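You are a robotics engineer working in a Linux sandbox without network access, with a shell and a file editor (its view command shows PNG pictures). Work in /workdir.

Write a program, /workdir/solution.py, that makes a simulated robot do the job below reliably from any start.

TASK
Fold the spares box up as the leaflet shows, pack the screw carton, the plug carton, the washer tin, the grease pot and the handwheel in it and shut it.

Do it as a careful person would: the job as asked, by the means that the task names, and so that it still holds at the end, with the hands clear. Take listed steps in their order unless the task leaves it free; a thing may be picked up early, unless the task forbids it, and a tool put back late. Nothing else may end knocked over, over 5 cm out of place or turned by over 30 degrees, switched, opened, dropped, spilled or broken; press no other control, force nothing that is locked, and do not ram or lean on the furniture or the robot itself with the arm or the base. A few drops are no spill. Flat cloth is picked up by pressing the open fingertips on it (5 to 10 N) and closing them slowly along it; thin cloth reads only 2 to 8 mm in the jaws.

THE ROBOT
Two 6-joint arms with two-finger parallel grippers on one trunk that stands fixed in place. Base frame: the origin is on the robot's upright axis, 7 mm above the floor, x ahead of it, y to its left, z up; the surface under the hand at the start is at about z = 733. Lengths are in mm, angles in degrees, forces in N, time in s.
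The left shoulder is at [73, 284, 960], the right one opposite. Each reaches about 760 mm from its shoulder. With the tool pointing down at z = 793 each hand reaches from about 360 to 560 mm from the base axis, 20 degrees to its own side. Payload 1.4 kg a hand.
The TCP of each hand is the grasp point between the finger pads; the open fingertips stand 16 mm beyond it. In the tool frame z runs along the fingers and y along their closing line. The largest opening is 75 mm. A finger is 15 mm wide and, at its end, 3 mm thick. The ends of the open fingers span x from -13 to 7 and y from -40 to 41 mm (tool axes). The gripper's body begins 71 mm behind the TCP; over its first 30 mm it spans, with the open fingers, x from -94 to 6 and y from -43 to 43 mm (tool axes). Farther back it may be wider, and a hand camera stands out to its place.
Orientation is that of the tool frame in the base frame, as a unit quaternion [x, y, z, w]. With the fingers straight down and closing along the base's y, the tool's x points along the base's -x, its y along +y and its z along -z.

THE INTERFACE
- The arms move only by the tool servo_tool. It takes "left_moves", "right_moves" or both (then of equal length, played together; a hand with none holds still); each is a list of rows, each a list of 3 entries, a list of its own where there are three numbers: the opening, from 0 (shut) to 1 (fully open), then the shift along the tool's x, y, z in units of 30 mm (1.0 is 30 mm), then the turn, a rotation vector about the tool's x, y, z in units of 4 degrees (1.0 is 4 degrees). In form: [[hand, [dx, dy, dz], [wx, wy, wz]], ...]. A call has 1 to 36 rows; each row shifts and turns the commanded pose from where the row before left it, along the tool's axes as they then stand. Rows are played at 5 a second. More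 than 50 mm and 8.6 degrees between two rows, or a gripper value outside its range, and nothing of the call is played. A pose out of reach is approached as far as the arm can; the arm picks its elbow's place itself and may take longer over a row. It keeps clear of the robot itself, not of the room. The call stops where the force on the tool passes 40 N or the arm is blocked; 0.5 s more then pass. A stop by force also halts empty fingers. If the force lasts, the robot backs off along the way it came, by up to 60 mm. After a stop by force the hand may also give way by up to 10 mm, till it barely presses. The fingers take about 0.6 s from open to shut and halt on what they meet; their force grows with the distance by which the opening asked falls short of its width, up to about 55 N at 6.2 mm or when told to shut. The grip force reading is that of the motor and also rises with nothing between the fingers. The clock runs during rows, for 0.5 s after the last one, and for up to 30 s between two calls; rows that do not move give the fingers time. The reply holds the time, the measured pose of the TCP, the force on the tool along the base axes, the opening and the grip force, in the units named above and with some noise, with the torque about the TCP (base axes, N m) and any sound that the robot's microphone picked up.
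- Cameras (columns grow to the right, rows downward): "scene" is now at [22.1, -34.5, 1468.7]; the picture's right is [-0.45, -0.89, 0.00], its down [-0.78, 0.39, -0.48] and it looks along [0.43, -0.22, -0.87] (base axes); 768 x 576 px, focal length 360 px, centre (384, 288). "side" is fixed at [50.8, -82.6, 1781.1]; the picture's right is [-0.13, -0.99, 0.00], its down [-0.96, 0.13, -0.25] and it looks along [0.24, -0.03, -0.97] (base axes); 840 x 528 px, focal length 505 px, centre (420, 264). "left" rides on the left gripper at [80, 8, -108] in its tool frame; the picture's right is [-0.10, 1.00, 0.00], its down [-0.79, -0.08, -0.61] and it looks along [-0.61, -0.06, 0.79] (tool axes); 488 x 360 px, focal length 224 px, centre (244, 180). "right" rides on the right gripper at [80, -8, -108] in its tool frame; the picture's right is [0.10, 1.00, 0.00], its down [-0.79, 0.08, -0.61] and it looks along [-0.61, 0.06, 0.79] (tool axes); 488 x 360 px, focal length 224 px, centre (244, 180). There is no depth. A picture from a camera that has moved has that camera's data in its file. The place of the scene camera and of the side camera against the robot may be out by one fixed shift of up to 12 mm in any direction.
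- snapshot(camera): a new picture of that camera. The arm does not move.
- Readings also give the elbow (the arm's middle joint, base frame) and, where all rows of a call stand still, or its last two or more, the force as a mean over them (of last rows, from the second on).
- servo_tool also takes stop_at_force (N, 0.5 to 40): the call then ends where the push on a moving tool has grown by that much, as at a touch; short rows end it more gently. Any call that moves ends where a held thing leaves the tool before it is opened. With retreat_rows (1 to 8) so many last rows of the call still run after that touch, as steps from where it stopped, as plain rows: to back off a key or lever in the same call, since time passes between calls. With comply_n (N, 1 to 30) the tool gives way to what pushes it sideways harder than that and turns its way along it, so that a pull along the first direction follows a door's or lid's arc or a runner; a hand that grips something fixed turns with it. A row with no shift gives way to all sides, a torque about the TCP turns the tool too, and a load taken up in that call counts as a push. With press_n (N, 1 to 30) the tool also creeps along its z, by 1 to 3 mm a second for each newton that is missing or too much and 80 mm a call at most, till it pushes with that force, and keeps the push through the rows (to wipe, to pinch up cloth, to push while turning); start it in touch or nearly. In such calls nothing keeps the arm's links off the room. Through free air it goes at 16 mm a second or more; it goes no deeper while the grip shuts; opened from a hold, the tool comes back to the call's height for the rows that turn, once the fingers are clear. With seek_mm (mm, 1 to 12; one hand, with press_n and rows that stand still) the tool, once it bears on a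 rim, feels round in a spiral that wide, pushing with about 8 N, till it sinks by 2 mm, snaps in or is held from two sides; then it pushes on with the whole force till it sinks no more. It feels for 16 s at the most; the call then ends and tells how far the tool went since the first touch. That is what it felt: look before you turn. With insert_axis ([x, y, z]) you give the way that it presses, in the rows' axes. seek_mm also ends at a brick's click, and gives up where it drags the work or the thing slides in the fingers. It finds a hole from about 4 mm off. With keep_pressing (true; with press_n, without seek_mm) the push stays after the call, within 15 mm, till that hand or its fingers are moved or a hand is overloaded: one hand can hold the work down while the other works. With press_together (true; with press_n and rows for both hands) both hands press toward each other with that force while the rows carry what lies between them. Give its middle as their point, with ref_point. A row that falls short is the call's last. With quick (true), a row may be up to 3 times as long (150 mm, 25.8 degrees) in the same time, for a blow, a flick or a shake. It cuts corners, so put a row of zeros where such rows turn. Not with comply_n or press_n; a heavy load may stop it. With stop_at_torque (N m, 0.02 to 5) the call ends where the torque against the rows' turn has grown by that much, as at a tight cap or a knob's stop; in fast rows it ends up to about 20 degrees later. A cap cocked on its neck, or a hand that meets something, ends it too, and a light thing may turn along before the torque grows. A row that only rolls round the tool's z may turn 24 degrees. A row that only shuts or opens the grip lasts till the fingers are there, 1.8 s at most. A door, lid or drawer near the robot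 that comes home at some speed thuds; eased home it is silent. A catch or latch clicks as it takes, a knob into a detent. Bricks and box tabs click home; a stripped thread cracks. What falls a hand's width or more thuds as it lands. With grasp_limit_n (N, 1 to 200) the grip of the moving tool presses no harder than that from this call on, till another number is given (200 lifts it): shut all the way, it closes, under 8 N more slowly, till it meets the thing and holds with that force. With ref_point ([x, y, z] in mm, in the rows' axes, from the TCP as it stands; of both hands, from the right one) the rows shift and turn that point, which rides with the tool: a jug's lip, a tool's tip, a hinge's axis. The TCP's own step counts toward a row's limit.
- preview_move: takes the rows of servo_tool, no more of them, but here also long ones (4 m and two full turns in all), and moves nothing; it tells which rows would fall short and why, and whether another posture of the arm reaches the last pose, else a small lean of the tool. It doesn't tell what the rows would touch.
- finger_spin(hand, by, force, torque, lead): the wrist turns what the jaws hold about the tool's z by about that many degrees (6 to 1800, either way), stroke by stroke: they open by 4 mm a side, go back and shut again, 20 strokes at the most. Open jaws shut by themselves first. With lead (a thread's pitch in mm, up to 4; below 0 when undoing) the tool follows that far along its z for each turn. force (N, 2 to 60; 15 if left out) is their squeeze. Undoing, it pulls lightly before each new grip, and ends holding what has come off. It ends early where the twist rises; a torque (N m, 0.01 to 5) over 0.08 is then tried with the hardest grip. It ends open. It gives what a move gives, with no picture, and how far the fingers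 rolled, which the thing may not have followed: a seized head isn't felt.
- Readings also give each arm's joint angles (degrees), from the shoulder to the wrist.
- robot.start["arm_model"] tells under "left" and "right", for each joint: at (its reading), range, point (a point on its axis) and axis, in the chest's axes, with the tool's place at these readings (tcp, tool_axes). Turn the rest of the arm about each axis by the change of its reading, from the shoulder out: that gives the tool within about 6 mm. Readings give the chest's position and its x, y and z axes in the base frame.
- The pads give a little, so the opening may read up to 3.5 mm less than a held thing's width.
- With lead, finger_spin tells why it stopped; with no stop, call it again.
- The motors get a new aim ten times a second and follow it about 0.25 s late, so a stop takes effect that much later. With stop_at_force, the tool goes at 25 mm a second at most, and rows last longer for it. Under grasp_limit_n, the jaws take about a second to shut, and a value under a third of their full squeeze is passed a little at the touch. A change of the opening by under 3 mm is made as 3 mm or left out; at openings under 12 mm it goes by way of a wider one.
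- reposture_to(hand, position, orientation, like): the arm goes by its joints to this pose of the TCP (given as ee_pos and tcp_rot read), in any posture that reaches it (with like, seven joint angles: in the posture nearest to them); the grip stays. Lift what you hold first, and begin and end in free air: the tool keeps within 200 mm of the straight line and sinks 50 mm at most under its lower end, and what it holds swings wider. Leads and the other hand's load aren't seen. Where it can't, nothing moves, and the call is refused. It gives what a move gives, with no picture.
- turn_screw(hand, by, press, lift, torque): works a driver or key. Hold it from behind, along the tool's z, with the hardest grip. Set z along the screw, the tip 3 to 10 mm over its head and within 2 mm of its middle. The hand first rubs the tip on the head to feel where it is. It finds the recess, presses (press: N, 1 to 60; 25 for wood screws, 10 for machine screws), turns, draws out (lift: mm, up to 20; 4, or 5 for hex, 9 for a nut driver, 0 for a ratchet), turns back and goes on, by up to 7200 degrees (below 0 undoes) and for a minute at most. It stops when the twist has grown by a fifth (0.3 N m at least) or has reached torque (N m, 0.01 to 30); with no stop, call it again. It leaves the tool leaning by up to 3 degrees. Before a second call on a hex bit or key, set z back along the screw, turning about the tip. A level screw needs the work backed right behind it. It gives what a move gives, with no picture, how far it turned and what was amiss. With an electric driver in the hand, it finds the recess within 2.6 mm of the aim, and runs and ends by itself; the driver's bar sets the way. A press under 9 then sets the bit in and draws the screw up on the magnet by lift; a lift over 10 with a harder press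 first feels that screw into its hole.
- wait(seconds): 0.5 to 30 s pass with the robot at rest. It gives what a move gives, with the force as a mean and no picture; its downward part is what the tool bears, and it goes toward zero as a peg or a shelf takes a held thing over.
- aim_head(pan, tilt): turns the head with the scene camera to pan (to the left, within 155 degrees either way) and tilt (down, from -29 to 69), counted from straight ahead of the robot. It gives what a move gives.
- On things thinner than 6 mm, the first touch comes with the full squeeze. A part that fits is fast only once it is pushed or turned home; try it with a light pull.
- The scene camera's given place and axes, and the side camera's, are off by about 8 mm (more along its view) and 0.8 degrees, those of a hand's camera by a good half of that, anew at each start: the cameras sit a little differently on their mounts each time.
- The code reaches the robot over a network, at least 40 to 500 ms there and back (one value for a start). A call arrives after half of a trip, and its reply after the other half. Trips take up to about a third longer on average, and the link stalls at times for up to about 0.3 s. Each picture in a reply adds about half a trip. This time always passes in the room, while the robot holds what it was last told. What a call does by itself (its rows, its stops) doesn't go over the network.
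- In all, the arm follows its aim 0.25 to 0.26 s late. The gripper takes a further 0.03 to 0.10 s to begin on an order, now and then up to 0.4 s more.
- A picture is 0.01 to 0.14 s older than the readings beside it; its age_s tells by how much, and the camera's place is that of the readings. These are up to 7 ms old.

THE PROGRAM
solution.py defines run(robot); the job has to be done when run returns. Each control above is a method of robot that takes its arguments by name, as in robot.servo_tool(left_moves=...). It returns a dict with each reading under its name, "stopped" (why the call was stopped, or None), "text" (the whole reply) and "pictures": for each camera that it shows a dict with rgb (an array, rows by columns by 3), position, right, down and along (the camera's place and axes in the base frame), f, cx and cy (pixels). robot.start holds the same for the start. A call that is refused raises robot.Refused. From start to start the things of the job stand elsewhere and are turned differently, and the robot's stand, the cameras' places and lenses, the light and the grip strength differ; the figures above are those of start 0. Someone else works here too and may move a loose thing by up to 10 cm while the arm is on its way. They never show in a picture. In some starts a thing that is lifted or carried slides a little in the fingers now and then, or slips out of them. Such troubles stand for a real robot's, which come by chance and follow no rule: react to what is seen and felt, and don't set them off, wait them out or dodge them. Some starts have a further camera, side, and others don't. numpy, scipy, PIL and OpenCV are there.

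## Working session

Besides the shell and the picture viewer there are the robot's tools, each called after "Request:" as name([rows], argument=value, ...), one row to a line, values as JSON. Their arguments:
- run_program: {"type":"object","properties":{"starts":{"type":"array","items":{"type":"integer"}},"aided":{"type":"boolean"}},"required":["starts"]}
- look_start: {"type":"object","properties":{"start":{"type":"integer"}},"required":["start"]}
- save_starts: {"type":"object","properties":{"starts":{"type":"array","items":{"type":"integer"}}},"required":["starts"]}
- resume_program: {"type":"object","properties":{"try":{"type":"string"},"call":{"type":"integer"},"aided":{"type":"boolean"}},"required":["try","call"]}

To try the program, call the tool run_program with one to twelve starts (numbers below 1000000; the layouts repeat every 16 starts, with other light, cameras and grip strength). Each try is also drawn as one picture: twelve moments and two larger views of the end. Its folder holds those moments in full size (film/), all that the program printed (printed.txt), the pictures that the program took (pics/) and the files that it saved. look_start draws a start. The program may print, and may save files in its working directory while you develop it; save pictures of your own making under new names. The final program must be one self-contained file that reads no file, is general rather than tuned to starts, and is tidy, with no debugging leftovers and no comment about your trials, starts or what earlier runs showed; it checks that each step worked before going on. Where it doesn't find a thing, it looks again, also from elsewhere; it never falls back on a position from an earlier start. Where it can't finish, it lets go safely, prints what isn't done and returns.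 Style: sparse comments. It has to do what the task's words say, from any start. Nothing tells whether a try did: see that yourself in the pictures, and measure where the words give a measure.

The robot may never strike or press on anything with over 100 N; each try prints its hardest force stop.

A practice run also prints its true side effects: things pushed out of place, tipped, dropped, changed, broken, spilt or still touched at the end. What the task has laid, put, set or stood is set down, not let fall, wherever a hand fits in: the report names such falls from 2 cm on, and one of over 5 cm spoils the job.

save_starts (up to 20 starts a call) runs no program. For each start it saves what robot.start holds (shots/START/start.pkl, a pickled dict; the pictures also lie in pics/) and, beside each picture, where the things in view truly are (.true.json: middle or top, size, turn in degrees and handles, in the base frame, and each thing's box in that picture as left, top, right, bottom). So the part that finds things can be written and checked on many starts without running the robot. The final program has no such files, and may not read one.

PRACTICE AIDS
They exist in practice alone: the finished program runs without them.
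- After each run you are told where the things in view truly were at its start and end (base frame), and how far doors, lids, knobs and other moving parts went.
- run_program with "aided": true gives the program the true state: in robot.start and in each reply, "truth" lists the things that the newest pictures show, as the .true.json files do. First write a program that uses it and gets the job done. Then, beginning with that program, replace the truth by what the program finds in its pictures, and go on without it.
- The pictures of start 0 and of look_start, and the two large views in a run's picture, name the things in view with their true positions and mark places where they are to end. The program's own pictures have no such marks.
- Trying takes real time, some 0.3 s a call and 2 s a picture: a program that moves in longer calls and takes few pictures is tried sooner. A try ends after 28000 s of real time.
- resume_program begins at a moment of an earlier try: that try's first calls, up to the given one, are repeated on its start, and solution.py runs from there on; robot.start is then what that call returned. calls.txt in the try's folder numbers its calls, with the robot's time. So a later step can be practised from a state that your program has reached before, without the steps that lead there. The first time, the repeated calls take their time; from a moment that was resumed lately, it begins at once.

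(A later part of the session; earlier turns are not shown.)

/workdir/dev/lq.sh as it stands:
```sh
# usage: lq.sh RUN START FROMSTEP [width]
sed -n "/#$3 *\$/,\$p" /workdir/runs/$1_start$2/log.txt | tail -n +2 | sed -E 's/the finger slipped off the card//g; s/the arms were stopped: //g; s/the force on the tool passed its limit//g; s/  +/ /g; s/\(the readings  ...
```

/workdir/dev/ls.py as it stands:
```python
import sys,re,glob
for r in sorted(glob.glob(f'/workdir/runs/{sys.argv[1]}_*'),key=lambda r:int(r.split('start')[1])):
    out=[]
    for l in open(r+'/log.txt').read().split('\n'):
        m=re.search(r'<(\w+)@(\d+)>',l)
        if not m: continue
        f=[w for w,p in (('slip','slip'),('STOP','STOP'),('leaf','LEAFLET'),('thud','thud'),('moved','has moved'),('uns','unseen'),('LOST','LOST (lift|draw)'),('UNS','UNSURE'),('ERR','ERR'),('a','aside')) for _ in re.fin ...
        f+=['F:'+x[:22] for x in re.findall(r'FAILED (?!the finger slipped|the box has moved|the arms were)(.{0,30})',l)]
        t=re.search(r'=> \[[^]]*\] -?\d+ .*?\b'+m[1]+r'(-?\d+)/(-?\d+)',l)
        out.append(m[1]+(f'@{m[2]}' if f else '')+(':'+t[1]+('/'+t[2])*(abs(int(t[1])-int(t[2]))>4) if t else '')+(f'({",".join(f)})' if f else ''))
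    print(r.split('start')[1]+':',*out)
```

```bash
cd /workdir/dev; python3 ls.py 145 | sed 's/F:the [a-z]* carton could/Fm/g; s/F:the screw carton coul/Fm/g' | cut -c1-420; tail -qn1 ../runs/145*/mem.txt | tr '\n' ';'; echo; sh lq.sh 145 36 3 600;  sh lq.sh 145 37 7 420; sh lq.sh 145 46 7 520;  sh lq.sh 145 41 7 620 | head -1; sh lq.sh 145 41 12 220 | head -5
```

```text
32: rs:87 ls@128:89(a,a) lfe:90 rfe:89 lbe:90 rbe:90 wt:48 wt@493:81(STOP,STOP) p lf:66 rlw:96 llw@797:18(slip) llw:95 l:13 bw:12 bw:14 bw:88 end
33: rs:95 ls@158:91(a,a) lfe:89 rfe@322:90(leaf) lbe:89 rbe:88/93 wt:-0 wt:46/40 wt:80 p lf:67 rlw:100 llw:95 l:10 bw:12 bw:14 bw:89 bw:89 end
36: ls@52:15(slip,UNS) ls@105:54(slip) ls:92 rs:90 lfe:90 rfe:90 lbe:89 rbe@461(thud,UNS,UNS,UNS,ERR,F:the box is not to be s)
37: rs@50:88(leaf) ls:90 lfe:90 rfe:90 lbe@310:90(a) rbe:89 wt:46 wt@469:80(STOP,STOP) p@545(uns,uns,LOST,LOST,ERR,Fm,Fm,Fm,Fm,Fm,Fm,Fm,Fm,Fm,Fm)
39: rs:89 ls@186:39(slip) ls:92 lfe:88 rfe:89 lbe@383:91(a,a) rbe:89/83 wt:45/37 wt@559:81(STOP) p lf:72 rlw:96 llw:91 l:10 bw:12 bw:15 bw:88 end
40: ls@49:88(uns,LOST,a,a,a) rs:92 lfe:88/93 rfe:89 lbe:90 rbe:90 wt:48/40 wt@539:79(STOP) p lf:66 rlw:102 llw:96 l:14 bw:12 bw:88 end
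41: ls:93 rs@173:88(a,a) lfe:90 rfe:90 lbe:89 rbe:89 wt@467:0(moved) wt@495:-0(leaf) wt:-0/11 wt:-0/7 wt:48/43 wt:80 p lf@832:1/-4(slip) lf@871:50(slip) lf:72 rlw:96 llw:94 l:13 bw:6 bw@1199:11(leaf,UNS) bw@1268:11(UNS) bw@1337:11(F:the hands cannot get a) bw@1355:11(F:the hands cannot get a) bw@1373:11(F:the hands cannot get a) bw@1391:11(F:the hands cannot get a) bw@1409:11(ERR,F:the hands cannot get a)
42: rs:89 ls:87 lfe@313:59(slip) lfe:90 rfe@404:88(a) lbe@485:89(a) rbe:89 wt:51/39 wt:80 p lf:70 rlw:94 llw:95 l:14 bw:12 bw:88 end
43: rs:88 ls:90 lfe:90 rfe:85 lbe@333:-13(slip) lbe@376:-11(slip) lbe:90 rbe:90 wt:-0/15 wt:-0/6 wt:-0 wt:-0 wt:49/40 wt:80 p@770(uns,LOST) lf@867:16(leaf,leaf,leaf) lf@974:16(STOP) lf:74 rlw@1096:55(slip) rlw:95 llw:93 l:12 bw:11 bw:15 bw:88 end
45: ls@51:93(uns,LOST,a) rs@183:88(a) lfe:89 rfe:88 lbe@373:88(a) rbe:89 wt@491:0(a,Fm) wt:50 wt:80 p lf:70 rlw:94 llw@909:12(slip) llw:92 l:13 bw:13/18 bw:88 end
46: rs:86 ls:89 lfe:89 rfe@243:6(slip) rfe@291:14(slip) rfe:89 lbe:89 rbe:89 wt:51 wt:80 p@588(ERR,Fm ,Fm ,Fm ,Fm ,Fm ,Fm ,Fm ,Fm ,Fm ,Fm )
47: rs:91 ls@154:89(a) lfe:88 rfe@302:-1(a) rfe:89 lbe:89 rbe:89 wt:53/42 wt@573:79/84(STOP) p lf@734:64(leaf) rlw:95 llw:94 l:14 bw:13 bw:88 end
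983 430 157;1115 493 190;461 406 60;545 318 102;1052 425 179;1009 608 175;1409 572 346;1100 574 181;1390 673 409;1090 576 193;588 331 81;1045 588 207;
<lbe@408> place -150->-53 400,-60,2 slid l 3 3 plan-44 l (-5, 1, 30) 55,-55 peak158,1N g 92/91/91,89/85/85 => [-5 1] 0 lbe89/85 #4 
<rbe@461> place -150->-34 340,-140,2 [470 thud] LOST 0 0.804 FAILED the box is not to be seen GLOST [0, 0, 0, 0, 0, 0, 0, 0, 0] [0, 0, 20, 0, 0, 19, 0, 0] g 91/72/72,-30/-45/-45 UNSURE 18 [0 0 0] GLOST [20, 20, 19, 19, 23, 19, 19, 23, 21] [17, 25, 20, 20, 21, 19, 19, 22] g 91/75/75,-30/90/90 UNSURE 16 [0 0] GLOST [18, 18, 18, 21, 15, 19, 19, 19, 20] [17, 18, 20, 16, 19, 17, 18, 16] g 91/72/72,-30/93/93 UNSURE 20 [0 0] <err@495> ERR Failed('the box is not to be seen') ['job:2240', 'fold:1792', 'inspect:1166'] 

<p@545> | washer tin place -150->-31 360,80,53 slid l 2 2 plan-28 r lookr 1 held lift 2.0 | handwheel plan-28 r lookr 4 unseen LOST lift 204.0 lookr 0 held lift 2.0 | grease pot plan-28 r lookr 3 held lift 4.0 | plug carton plan-28 r lookr 5 held lift 4.0 | screw carton plan-28 r lookl 6 unseen LOST draw 398.0 FAILED the screw carton could not be moved | screw carton plan-28 r FAILED the screw carton could not be mov

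<p@588> | grease pot place -72->-30 380,0,25 slid l 2 2 plan-28 r lookr 1 held lift 4.0 | screw carton plan-28 r lookr 3 held draw 206.0 lookr 1 held lift 2.0 | washer tin plan-28 r lookr 5 held lift 4.0 | plug carton plan-28 r FAILED the plug carton could not be moved | handwheel plan-28 r lookr 4 held draw 325.0 lookr 9 held lift 1.0 | plug carton plan-28 r FAILED the plug carton could not be moved | plug carton plan-28 r FAILED the plug carton could not be moved | plug carton plan-28 r FAILED the plug carton cou

<p@734> | washer tin place -150->-30 380,0,40 slid l 5 5 plan-28 r lookr 1 held lift 6.0 | screw carton plan-28 r lookr 1 held lift 2.0 | grease pot plan-28 r lookr 1 held lift 5.0 | plug carton plan-28 r lookr 1 held lift 6.0 | handwheel plan-28 r lookr 1 held draw 304.0 lookr 1 held lift 4.0 #8 
<bw@1161> place -136->-28 500,-120,134 slid l 12 12 plan-22 r (40, 1, 30) 0,10 g 6/2/2,24/29/29,61/26/26 g 6/4/4,24/27/27,61/62/62 => [-2 1] 0 wt80/84 bw6/4 l24/27 lbe74/87 rbe79/88 #13 
<bw@1199> place -150->-14 480,0,134 slid l 3 3 plan-11 l (-30, 1, 20) -0,139 lag [-7 -7 10] lag [ 1 -4 10] lag [ 5 -3 10] lag [ 1 -1 7] [1260 LEAFLET 3] g 11/70/70,76/31/31,64/74/74 UNSURE 85 [9.5] g 11/10/10,76/77/77,64
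<bw@1268> place -inf->-13 520,0,137 slid l 7 7 plan-11 l (-30, 1, 20) 0,139 lag [-7 -1 1] lag [-6 -4 7] lag [-4 -2 2] lag [-1 -0 4] GLOST [11, 11, 11, 0, 0, 0, 0, 0] [73, 73, 68, 22, 20, 15, 16] g 11/63/62,76/39/39,64/42
<bw@1337> place -inf->-18 480,-40,145 place -inf->-18 480,-40,145 place -inf->-19 480,-40,145 place -inf->-19 480,-40,145 FAILED the hands cannot get at the box g 11/11/11,76/77/76,64/67/68 g 11/13/12,76/74/74,64/66/67 =
<bw@1355> place -inf->-19 480,-40,145 place -inf->-19 480,-40,145 place -inf->-19 480,-40,145 place -inf->-19 480,-40,145 FAILED the hands cannot get at the box g 11/10/10,76/77/76,64/66/66 g 11/10/11,76/76/76,64/65/65 =
```

```bash
cd /workdir/src; wc -l *.py; cat mk.sh; cat c_rig.py
```

```text
   163 a_kin.py
   106 b_box.py
   394 c_rig.py
   604 d_see.py
   237 e_plan.py
   299 f_fold.py
   173 g_pack.py
   114 h_lid.py
    29 i_run.py
   135 x_practice.py
  2254 total
# usage: mk.sh 'body of main' [RUN_startS/CALL ...]
cd /workdir/src; cat a_kin.py b_box.py c_rig.py d_see.py e_plan.py f_fold.py g_pack.py h_lid.py i_run.py x_practice.py > ../solution.py
if [ -f "$1" ]; then cat $1 >> ../solution.py; else printf '\n\ndef main(rig):\n    global LOUD, WATCH; %s\n' "$1" >> ../solution.py; fi
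shift
python3 -c "
import sys,zlib,base64,glob,os
S=[]
for a in sys.argv[1:]:
    r,n=a.split('/'); f=glob.glob(f'/workdir/runs/{r}/{n}.pkl')[0]
    t=[float(l.split()[1]) for l in open(os.path.dirname(f)+'/calls.txt') if l.split()[0]==n][0]
    S.append((t,int(n),a,base64.b85encode(zlib.compress(open(f,'rb').read()))))
ts=sorted(s[0] for s in S); assert all(b-a>4 for a,b in zip(ts,ts[1:])),ts
print('STATES =',S)" "$@" >> ../solution.py
python3 -m py_compile ../solution.py; rm -rf ../__pycache__

# ---------------------------------------------------------------- moving the arms

LAG = np.array([0.28, 0.68, 0.5, 0.45, 0.45, 0.43])
BACKLASH = np.array([0.15, 0.03, 0.02, 0.02, 0.06, 0.05])
STIFFNESS = np.array([80, 80, 80, 10, 10, 10]) * 1e3
FLEX = np.array([0.4, 0.45, 0.05])
HOME = np.array([0.0, -8.0, 118.0, 70.0, 90.0, 0.0])
PARKS = np.array([(pan, *bent, 90.0, 0.0) for bent in (HOME[1:4], (-30, 115, 80)) for pan in (-45, -25, -65, -85, -5)])
# The robot keeps the other arm farther from an elbow than its true shape calls for.
RADII = arm_balls("left", HOME[None], 0)[1] + np.r_[np.zeros(44), 14, 14, 42, np.zeros(4)]
BULK = [22, 24, 28, 30, 31, 32, 35, 36, 37, 38]


class Step:
    """A waypoint: the tool's point `at` comes to p, turned as R, and pushes there with the force `push`."""

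    def __init__(self, p, R, width, at=TIP, push=0 * Z, speed=60.0, hold=0):
        self.p, self.R, self.width, self.at, self.push, self.speed, self.hold = p, R, width, at, push, speed, hold

    def but(self, **changes):
        return Step(**{**vars(self), **changes})

    def shifted(self, shift, **changes):
        return self.but(p=self.p + shift, **changes)


class Option:
    """One way for a hand to do something, given by its key steps.

    It makes the first `alone` of them before the other hand comes, and presses no nearer than `inland` to the bench's edge."""

    def __init__(self, hand, steps, cost=0.0, way=None, alone=0, inland=15):
        self.hand, self.steps, self.cost, self.way, self.alone, self.inland = hand, steps, cost, way, alone, inland
        self.columns = [np.array([getattr(step, key) for step in steps]) for key in ("p", "R", "width", "at", "push")]
        self.merit, self.balls = -np.inf, None


class Build:
    """How an arm differs from its drawing: in its joints' zeros and play, at its shoulder and at its tool."""

    def __init__(self, hand, errors):
        zeros, play, shift, tilt, self.tool = np.split(errors, (6, 12, 15, 17))
        shoulder = np.array([60.0, 300.0 * SIDE[hand], 960.0])
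        self.hand, self.offsets, self.tilt = hand, zeros + play, turned([*tilt, 0])
        self.shift = shift + shoulder - self.tilt @ shoulder

    def angles(self, q):
        return q + self.offsets + sag(self.hand, q + self.offsets)

    def pose(self, q):
        p, R = frames(self.hand, self.angles(q))[2:]
        return (p + R @ self.tool) @ self.tilt.T + self.shift, self.tilt @ R

    def joints(self, p, R):
        R = self.tilt.T @ R
        q = ik(self.hand, (p - self.shift) @ self.tilt - R @ self.tool, R)
        return q - self.offsets - sag(self.hand, q)

    def balls(self, q, width):
        centres, radii = arm_balls(self.hand, self.angles(q), width, self.tool)
        return centres @ self.tilt.T + self.shift, radii


class Arm:
    """One arm: its readings and what it has been told."""

    def __init__(self, name, reply):
        self.name = name
        self.build, self.doubt = Build(name, np.zeros(20)), 30.0
        self.read(reply)
        self.width, self.astray = self.opening, False
        self.rebase(self.q)

    def read(self, reply):
        self.q = ik(self.name, np.array(reply[self.name + "_ee_pos"]), Rot.from_quat(reply[self.name + "_tcp_rot"]).as_matrix())
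        self.opening = reply[self.name + "_opening"]
        self.force = np.array(reply.get(self.name + "_mean force", reply[self.name + "_ft_force"]))

    def rebase(self, told):
        self.aim, self.told = self.q, told
        self.push, self.lead = np.zeros(3), np.zeros(6)

    def posture(self):
        return self.q - BACKLASH * self.lead / LAG

    def pose(self, q=None, at=0 * Z):
        p, R = self.build.pose(self.posture() if q is None else q)
        return p + R @ at, R

    def reached(self, step):
        """Where a step's point truly is: under a push the hand also bends in a way that isn't read."""
        p, R = self.pose(at=step.at)
        return p - R @ (FLEX * (step.push @ R))

    def joints(self, p, R):
        return self.build.joints(p, R)

    def postures(self, steps):
        return np.reshape([self.joints(step.p - step.R @ step.at, step.R) for step in steps], (-1, 6))

    def strain(self, q, at, push):
        """How far the soft joints must be told beyond q to push with this force."""
        points, axes, p, R = frames(self.name, q + self.build.offsets)
        levers = np.cross(axes, (p + np.einsum("...ij,...j", R, at))[..., None, :] - points)
        return np.degrees(np.einsum("...ij,...j", levers, push) / STIFFNESS)

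    def rows(self, steps):
        """The joint angles to be told, the opening and the push, for each fifth of a second."""
        rows = []
        for step in steps:
            p0, R0 = self.pose(self.aim, step.at)
            turn = Rot.from_matrix(R0.T @ step.R).as_rotvec(degrees=True)
            n = 1 + int(max(np.linalg.norm(step.p - p0) * 5 / step.speed, np.linalg.norm(turn) / 5,
                            np.abs(self.postures([step]) - self.aim).max() / 5, np.linalg.norm(step.push - self.push) / 4))
            t = np.arange(1, n + 1) / n
            R = R0 @ turned(np.outer(t, turn))
            aims = self.joints(p0 + np.outer(t, step.p - p0) - R @ step.at, R)
            rows += self.follow(aims, step.width, step.at, self.push + np.outer(t, step.push - self.push))
            rows += rows[-1:] * step.hold
        return rows

    def follow(self, aims, width, at=TIP, pushes=0 * Z):
        rows, pushes = [], np.broadcast_to(pushes, (len(aims), 3))
        for aim, push, strain in zip(aims, pushes, self.strain(aims, at, pushes)):
            self.lead = np.clip(self.lead + 2.0 * (aim - self.aim), -LAG, LAG)
            self.aim, self.push, self.width = aim, push, width
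            rows.append((np.clip(aim + self.lead + strain, Q_LOW, Q_HIGH), width, push))
        return rows


class Rig:
    """Both arms and what stands round them."""

    def __init__(self, robot):
        self.robot = robot
        self.arms = {hand: Arm(hand, robot.start) for hand in HANDS}
        self.box, self.bench, self.walls, self.spares = None, [], [], {}
        self.hold, self.heard, self.mishaps, self.eyes = None, "", [], Eyes(self)

    def loose(self):
        return {name: spare for name, spare in self.spares.items() if not spare.packed}

    def relocate(self, box):
        """What is packed goes with the box."""
        for spare in self.spares.values():
            spare.foot, spare.yaw = spare.place(self.box, box)
        self.box = box

    def play(self, rows, **options):
        moves, tolds = {hand: [] for hand in rows}, []
        for k in range(max(map(len, rows.values()))):
            row = [own[min(k, len(own) - 1)] for own in rows.values()]
            for parts in range(1, 40):
                line = np.linspace([self.arms[hand].told for hand in rows], [told for told, _, _ in row], parts + 1)
                _, _, p, R = map(np.array, zip(*map(frames, rows, line.swapaxes(0, 1))))
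                shifts = np.einsum("hnji,hnj->hni", R[:, :-1], np.diff(p, axis=1)) / 30
                turns = np.array([Rot.from_matrix(each[:-1].transpose(0, 2, 1) @ each[1:]).as_rotvec(degrees=True) for each in R]) / 4
                if np.linalg.norm(shifts, axis=2).max() < 1.5 and np.linalg.norm(turns, axis=2).max() < 2.1:
                    break
            tolds += list(line[1:])
            for hand, (told, width, _), *own in zip(rows, row, shifts.tolist(), turns.tolist()):
                moves[hand] += [[float(np.clip(width / OPEN, 0, 1)), shift, turn] for shift, turn in zip(*own)]
                self.arms[hand].told = told
        for k in range(0, len(tolds), 36):
            reply = self.robot.servo_tool(**{hand + "_moves": own[k:k + 36] for hand, own in moves.items()}, **options)
            self.heard += reply["text"]
            for arm in self.arms.values():
                arm.read(reply)
            stopped, short = reply["stopped"], re.findall(r"out of reach.*?row (\d+)", reply["text"])
            if stopped or short:
                # The next rows count from where a stop has left the hand, or from the row that fell short.
                for arm, told in zip(map(self.arms.get, rows), tolds[k + min(map(int, short), default=0) - 1]):
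                    arm.rebase(arm.q if stopped else told)
                    arm.astray = True
                if stopped and "left the tool" in stopped:
                    return self.play({hand: own[-1:] * 3 for hand, own in rows.items()}, **options)
                log([reply[key] for key in reply if "out of reach" in key])
                raise Failed(f"the arms were stopped: {stopped or 'out of reach'}")

    def move(self, hand, steps, grip=None):
        """A hand that holds the box down meanwhile leans against this one's push."""
        rows = {hand: self.arms[hand].rows(steps)}
        if self.hold and steps:
            holder, step, pushes = self.arms[self.hold.hand], self.hold.steps[-1], np.array([push for _, _, push in rows[hand]])
            pushes = step.push - pushes * (1, 1, 0) * np.interp(pushes[:, 2:], (-14, -5), (0, 0.6))
            rows[holder.name] = holder.follow(np.tile(holder.aim, (len(pushes), 1)), step.width, step.at, pushes)
        self.play(rows, **({"grasp_limit_n": grip} if grip else {}))

    def guide(self, hand, steps, near, most, stuck=np.inf):
        """Makes the steps one by one, pushing harder while the hand lags, unless it is stuck so far above one."""
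        more = np.zeros(3)
        for step in steps:
            for _ in range(4):
                told = step.but(push=step.push + more)
                self.move(hand, [told])
                off = step.p - self.arms[hand].reached(told)
                more = np.clip(more + off * (0.1, 0.1, 0.35), np.negative(most), most)
                if np.linalg.norm(off * np.sign(most)) < near:
                    break
            log_step(self, hand, told, off)
            if -off[2] > stuck:
                raise Failed("something is in the fingers' way")

    def things(self, box, without=()):
        """The bench and what is on it, as blocks."""
        return (self.bench * ("bench" not in without) + (box.blocks(without) if box else [])
                + [spare.block(*spare.place(self.box, box)) for name, spare in self.spares.items() if name not in without])

    def berth(self, balls):
        return block_gaps(balls[:, 1], RADII, self.things(self.box) + self.walls[2:]).min(1)

    def room(self, hand, aims, told, widths, touching=(), box=None):
        """The room that is left in each posture beyond what is needed, and its balls, as told and as they truly lie.

        The fingers' ends may touch the things that are named."""
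        arm, box = self.arms[hand], box or self.box
        true, radii = arm.build.balls(aims, widths)
        balls = arm_balls(hand, told, np.max(widths))[0]
        room = 4 * (np.minimum(np.minimum(aims, told) - Q_LOW, Q_HIGH - np.maximum(aims, told)).min(1) - 2)
        every, others = self.things(box), self.walls + self.things(box, touching)
        for centres, part, blocks, needed, weight in (
                (balls, slice(-11), TRUNK, 6, 1), (true, slice(PADS * ("walls" in touching), None), self.walls, 12 + arm.doubt, 1),
                (true, slice(PADS, -4), every, 5 + arm.doubt, 1.5), (true, slice(PADS), others, 1 + arm.doubt, 3)):
            live = room > -25
            gaps = block_gaps(centres[live, part], radii[part], blocks)
            room[live] = np.minimum(room[live], weight * (gaps.min(1) - needed))
        return room, np.stack([balls, true], 1)

    def inland(self, points):
        """How far points lie from the bench's near edge."""
        middle, axes, half = self.bench[0]
        return (points - middle) @ axes[:, 0] + half[0]

    def apart(self, hand, balls):
        """The room to spare between postures of one arm and the other arm as it stands."""
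        other = self.arms[OTHER[hand]]
        told, true = arm_balls(other.name, other.told[None], other.width)[0], other.build.balls(other.q[None], other.width)[0]
        return arm_gaps(balls, np.stack([told, true], 1)[None])[:, 0]

    def rate(self, options, touching=(), box=None):
        """Those of the options, each of as many steps, that can be carried out: the best first.

        If the box that is given lies elsewhere than the true one, they are moved along with it."""
        rated, box = [], box or self.box
        turn = box.axes @ self.box.axes.T
        for hand, arm in self.arms.items():
            own = [option for option in options if option.hand == hand]
            if not own:
                continue
            p, R, width, at, push = map(np.array, zip(*(option.columns for option in own)))
            p, R, push = self.box.carried(p, box), turn @ R, push @ turn.T
            aims = arm.joints(p - np.einsum("...ij,...j", R, at), R)
            reached = ((aims > Q_LOW) & (aims < Q_HIGH)).all((1, 2)) & (np.ptp(aims, axis=1).max(1) < 130)
            kept = np.flatnonzero(reached & ((self.inland(p) > own[0].inland) | (push[..., 2] > -4)).all(1))
            if not len(kept):
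                continue
            aims, width, at, push = aims[kept], width[kept], at[kept], push[kept]
            told = aims + arm.strain(aims, at, push)
            room, balls = self.room(hand, aims.reshape(-1, 6), told.reshape(-1, 6), width.ravel(), touching, box)
            merits = merit(room.reshape(width.shape).min(1))
            for mishap in self.mishaps:
                merits -= 8 * np.exp(-np.linalg.norm(aims - mishap[hand], axis=2).min(1) / 20)
            for k, value, own_balls in zip(kept, merits, balls.reshape(width.shape + balls.shape[1:])):
                if value > -np.inf:
                    own[k].merit, own[k].balls = value - own[k].cost, own_balls[own[k].alone:]
                    rated.append(own[k])
        return sorted(rated, key=lambda option: -option.merit)

    def pair(self, works, holds):
        """The best of the rated options for a hand that works and one that holds against it, and their merit."""
        best, top = (None, None), -np.inf
        for hand in HANDS:
            own = [option for option in holds if option.hand != hand][:600]
            if not own:
                continue
            merits, spots, balls = map(np.array, zip(*((hold.merit, hold.steps[1].p, hold.balls[1:3]) for hold in own)))
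            for work in [option for option in works if option.hand == hand][:30]:
                hardest = max(work.steps, key=lambda step: np.hypot(*step.push[:2]))
                totals = work.merit + merits - (np.cross(spots - hardest.p, hardest.push)[:, 2] / 150) ** 2
                left = np.flatnonzero(totals > top)
                bounds = totals[left] + merit(arm_gaps(work.balls, balls[left], BULK).min(0))
                for bound, k in sorted(zip(bounds, left), reverse=True):
                    if bound <= top:
                        break
                    total = totals[k] + merit(arm_gaps(work.balls, balls[k:k + 1]).min())
                    if total > top:
                        best, top = (work, own[k]), total
        return *best, top

    def route(self, hand, goal, width, berth):
        """Joint angles along a free way to the goal that gives the things such a berth, or None."""
        arm = self.arms[hand]

        def room(aims):
            left, balls = self.room(hand, aims, aims, max(width, arm.opening))
            return np.c_[np.minimum(left - 8, self.apart(hand, balls)), (self.berth(balls) - berth) / 3]

        def line(a, b):
            far = np.linalg.norm(arm.pose(a)[0] - arm.pose(b)[0])
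            return np.linspace(a, b, 2 + int(max(np.abs(b - a).max() / 3.5, far / 14)))[1:]

        ends = np.array([arm.aim, goal])
        p, R = arm.pose(ends)
        rng = np.random.default_rng(0)
        nodes = [ends, HOME[None]] + [arm.joints(p + Z * up, R) for up in (30, 70, 130)]
        nodes += [arm.joints(p + rng.normal((0, 0, 60), 50), R) for _ in range(15)]
        nodes += [rng.dirichlet((1, 1, 0.5), 60) @ np.vstack([ends, HOME]) + rng.normal(0, 14, (60, 6))]
        nodes = np.vstack(nodes)
        free = room(nodes)
        keep = np.r_[True, True, free[2:].min(1) > 0]
        nodes, slack = nodes[keep], np.minimum(free[keep] - 2, 0)
        cost = np.linalg.norm((nodes[:, None] - nodes) * (1, 1, 1, 0.6, 0.6, 0.3), axis=2) + 8
        checked = set()
        for _ in range(250):
            before = dijkstra(cost, indices=1, return_predecessors=True)[1]
            if before[0] < 0:
                break
            way = [0]
            while way[-1] != 1:
                way.append(before[way[-1]])
            for a, b in zip(way, way[1:]):
                aims = line(nodes[a], nodes[b])
                k = np.arange(1, len(aims) + 1)[:, None]
                if (a, b) not in checked and (room(aims) < np.minimum(np.minimum(slack[a] + k, slack[b] + len(k) - k), 0)).any():
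                    cost[a, b] = cost[b, a] = 0
                    break
                checked.add((a, b))
            else:
                return np.vstack([line(nodes[a], nodes[b])[::-2][::-1] for a, b in zip(way, way[1:])])
        return None

    def go(self, hand, goal, width):
        for berth in (35, 18, -50):
            aims = self.route(hand, goal, width, berth)
            if aims is not None:
                break
            log('berth', berth)
        else:
            raise Failed(f"there is no free way for the {hand} arm")
        arm = self.arms[hand]
        self.play({hand: arm.follow(aims, width)})
        if arm.astray or (np.abs(arm.q - arm.told) > 3).any():
            log('DRIFT', hand, (arm.q - arm.told).round(1))
            p, R = frames(hand, arm.told)[2:]
            with suppress(self.robot.Refused):
                arm.read(self.robot.reposture_to(hand=hand, position=list(p), orientation=list(Rot.from_matrix(R).as_quat())))
                arm.astray = False

    def travel(self, hand, step):
        self.go(hand, self.arms[hand].postures([step])[0], step.width)

    def park(self, *hands, clear_of=None):
        for hand in hands:
            room, balls = self.room(hand, PARKS, PARKS, OPEN)
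            if clear_of is not None:
                room = np.minimum(room, arm_gaps(balls, clear_of[None])[:, 0] / 3)
            for aim in PARKS[np.argsort(-np.minimum(room, 20), kind="stable")[:3]]:
                with suppress(Failed):
                    if np.abs(self.arms[hand].aim - aim).max() > 2:
                        self.go(hand, aim, self.arms[hand].width)
                    break

    def make_way(self, hand, steps):
        """Parks the other arm clear of these steps."""
        aims = self.arms[hand].postures(steps)
        self.park(OTHER[hand], clear_of=self.room(hand, aims, aims, OPEN)[1])

    def let_go(self):
        """Eases the hands off whatever they touch, the one that holds last, and takes them away."""
        hands = sorted(HANDS, key=lambda hand: bool(self.hold) and hand == self.hold.hand)
        self.hold = None
        for arm in map(self.arms.get, hands):
            with suppress(Failed):
                if self.room(arm.name, arm.q[None], arm.q[None], arm.opening)[0][0] < 10:
                    here = Step(*arm.pose(at=TIP), min(arm.opening + 18, OPEN), speed=40)
                    self.move(arm.name, [here.but(width=arm.width), here.but(hold=4)])
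                    ways = [here.shifted(50 * unit(Z * up - here.R[:, 2])) for up in (0, 1, 4)]
                    aims = arm.postures(ways)
                    self.move(arm.name, [ways[self.room(arm.name, aims, aims, here.width)[0].argmax()]])
                self.park(arm.name)


def arm_gaps(a, b, part=slice(None)):
    """The room between each posture a of one arm and each series of postures b of the other.

    It is the least of that as they are told, as they lie, and if the first slips to where it is told."""
    flat = b.reshape(-1, *b.shape[2:])
    gaps = [ball_gaps(a[:, i, part], flat[:, k, part], RADII[part]) - needed for i, k, needed in ((0, 0, 14), (1, 1, 12), (0, 1, 8))]
    return np.reshape(gaps, (3, len(a), *b.shape[:2])).min((0, 3))


def merit(room):
    return np.where(room > -2, -25 * np.exp(-room / 14), -np.inf)
```

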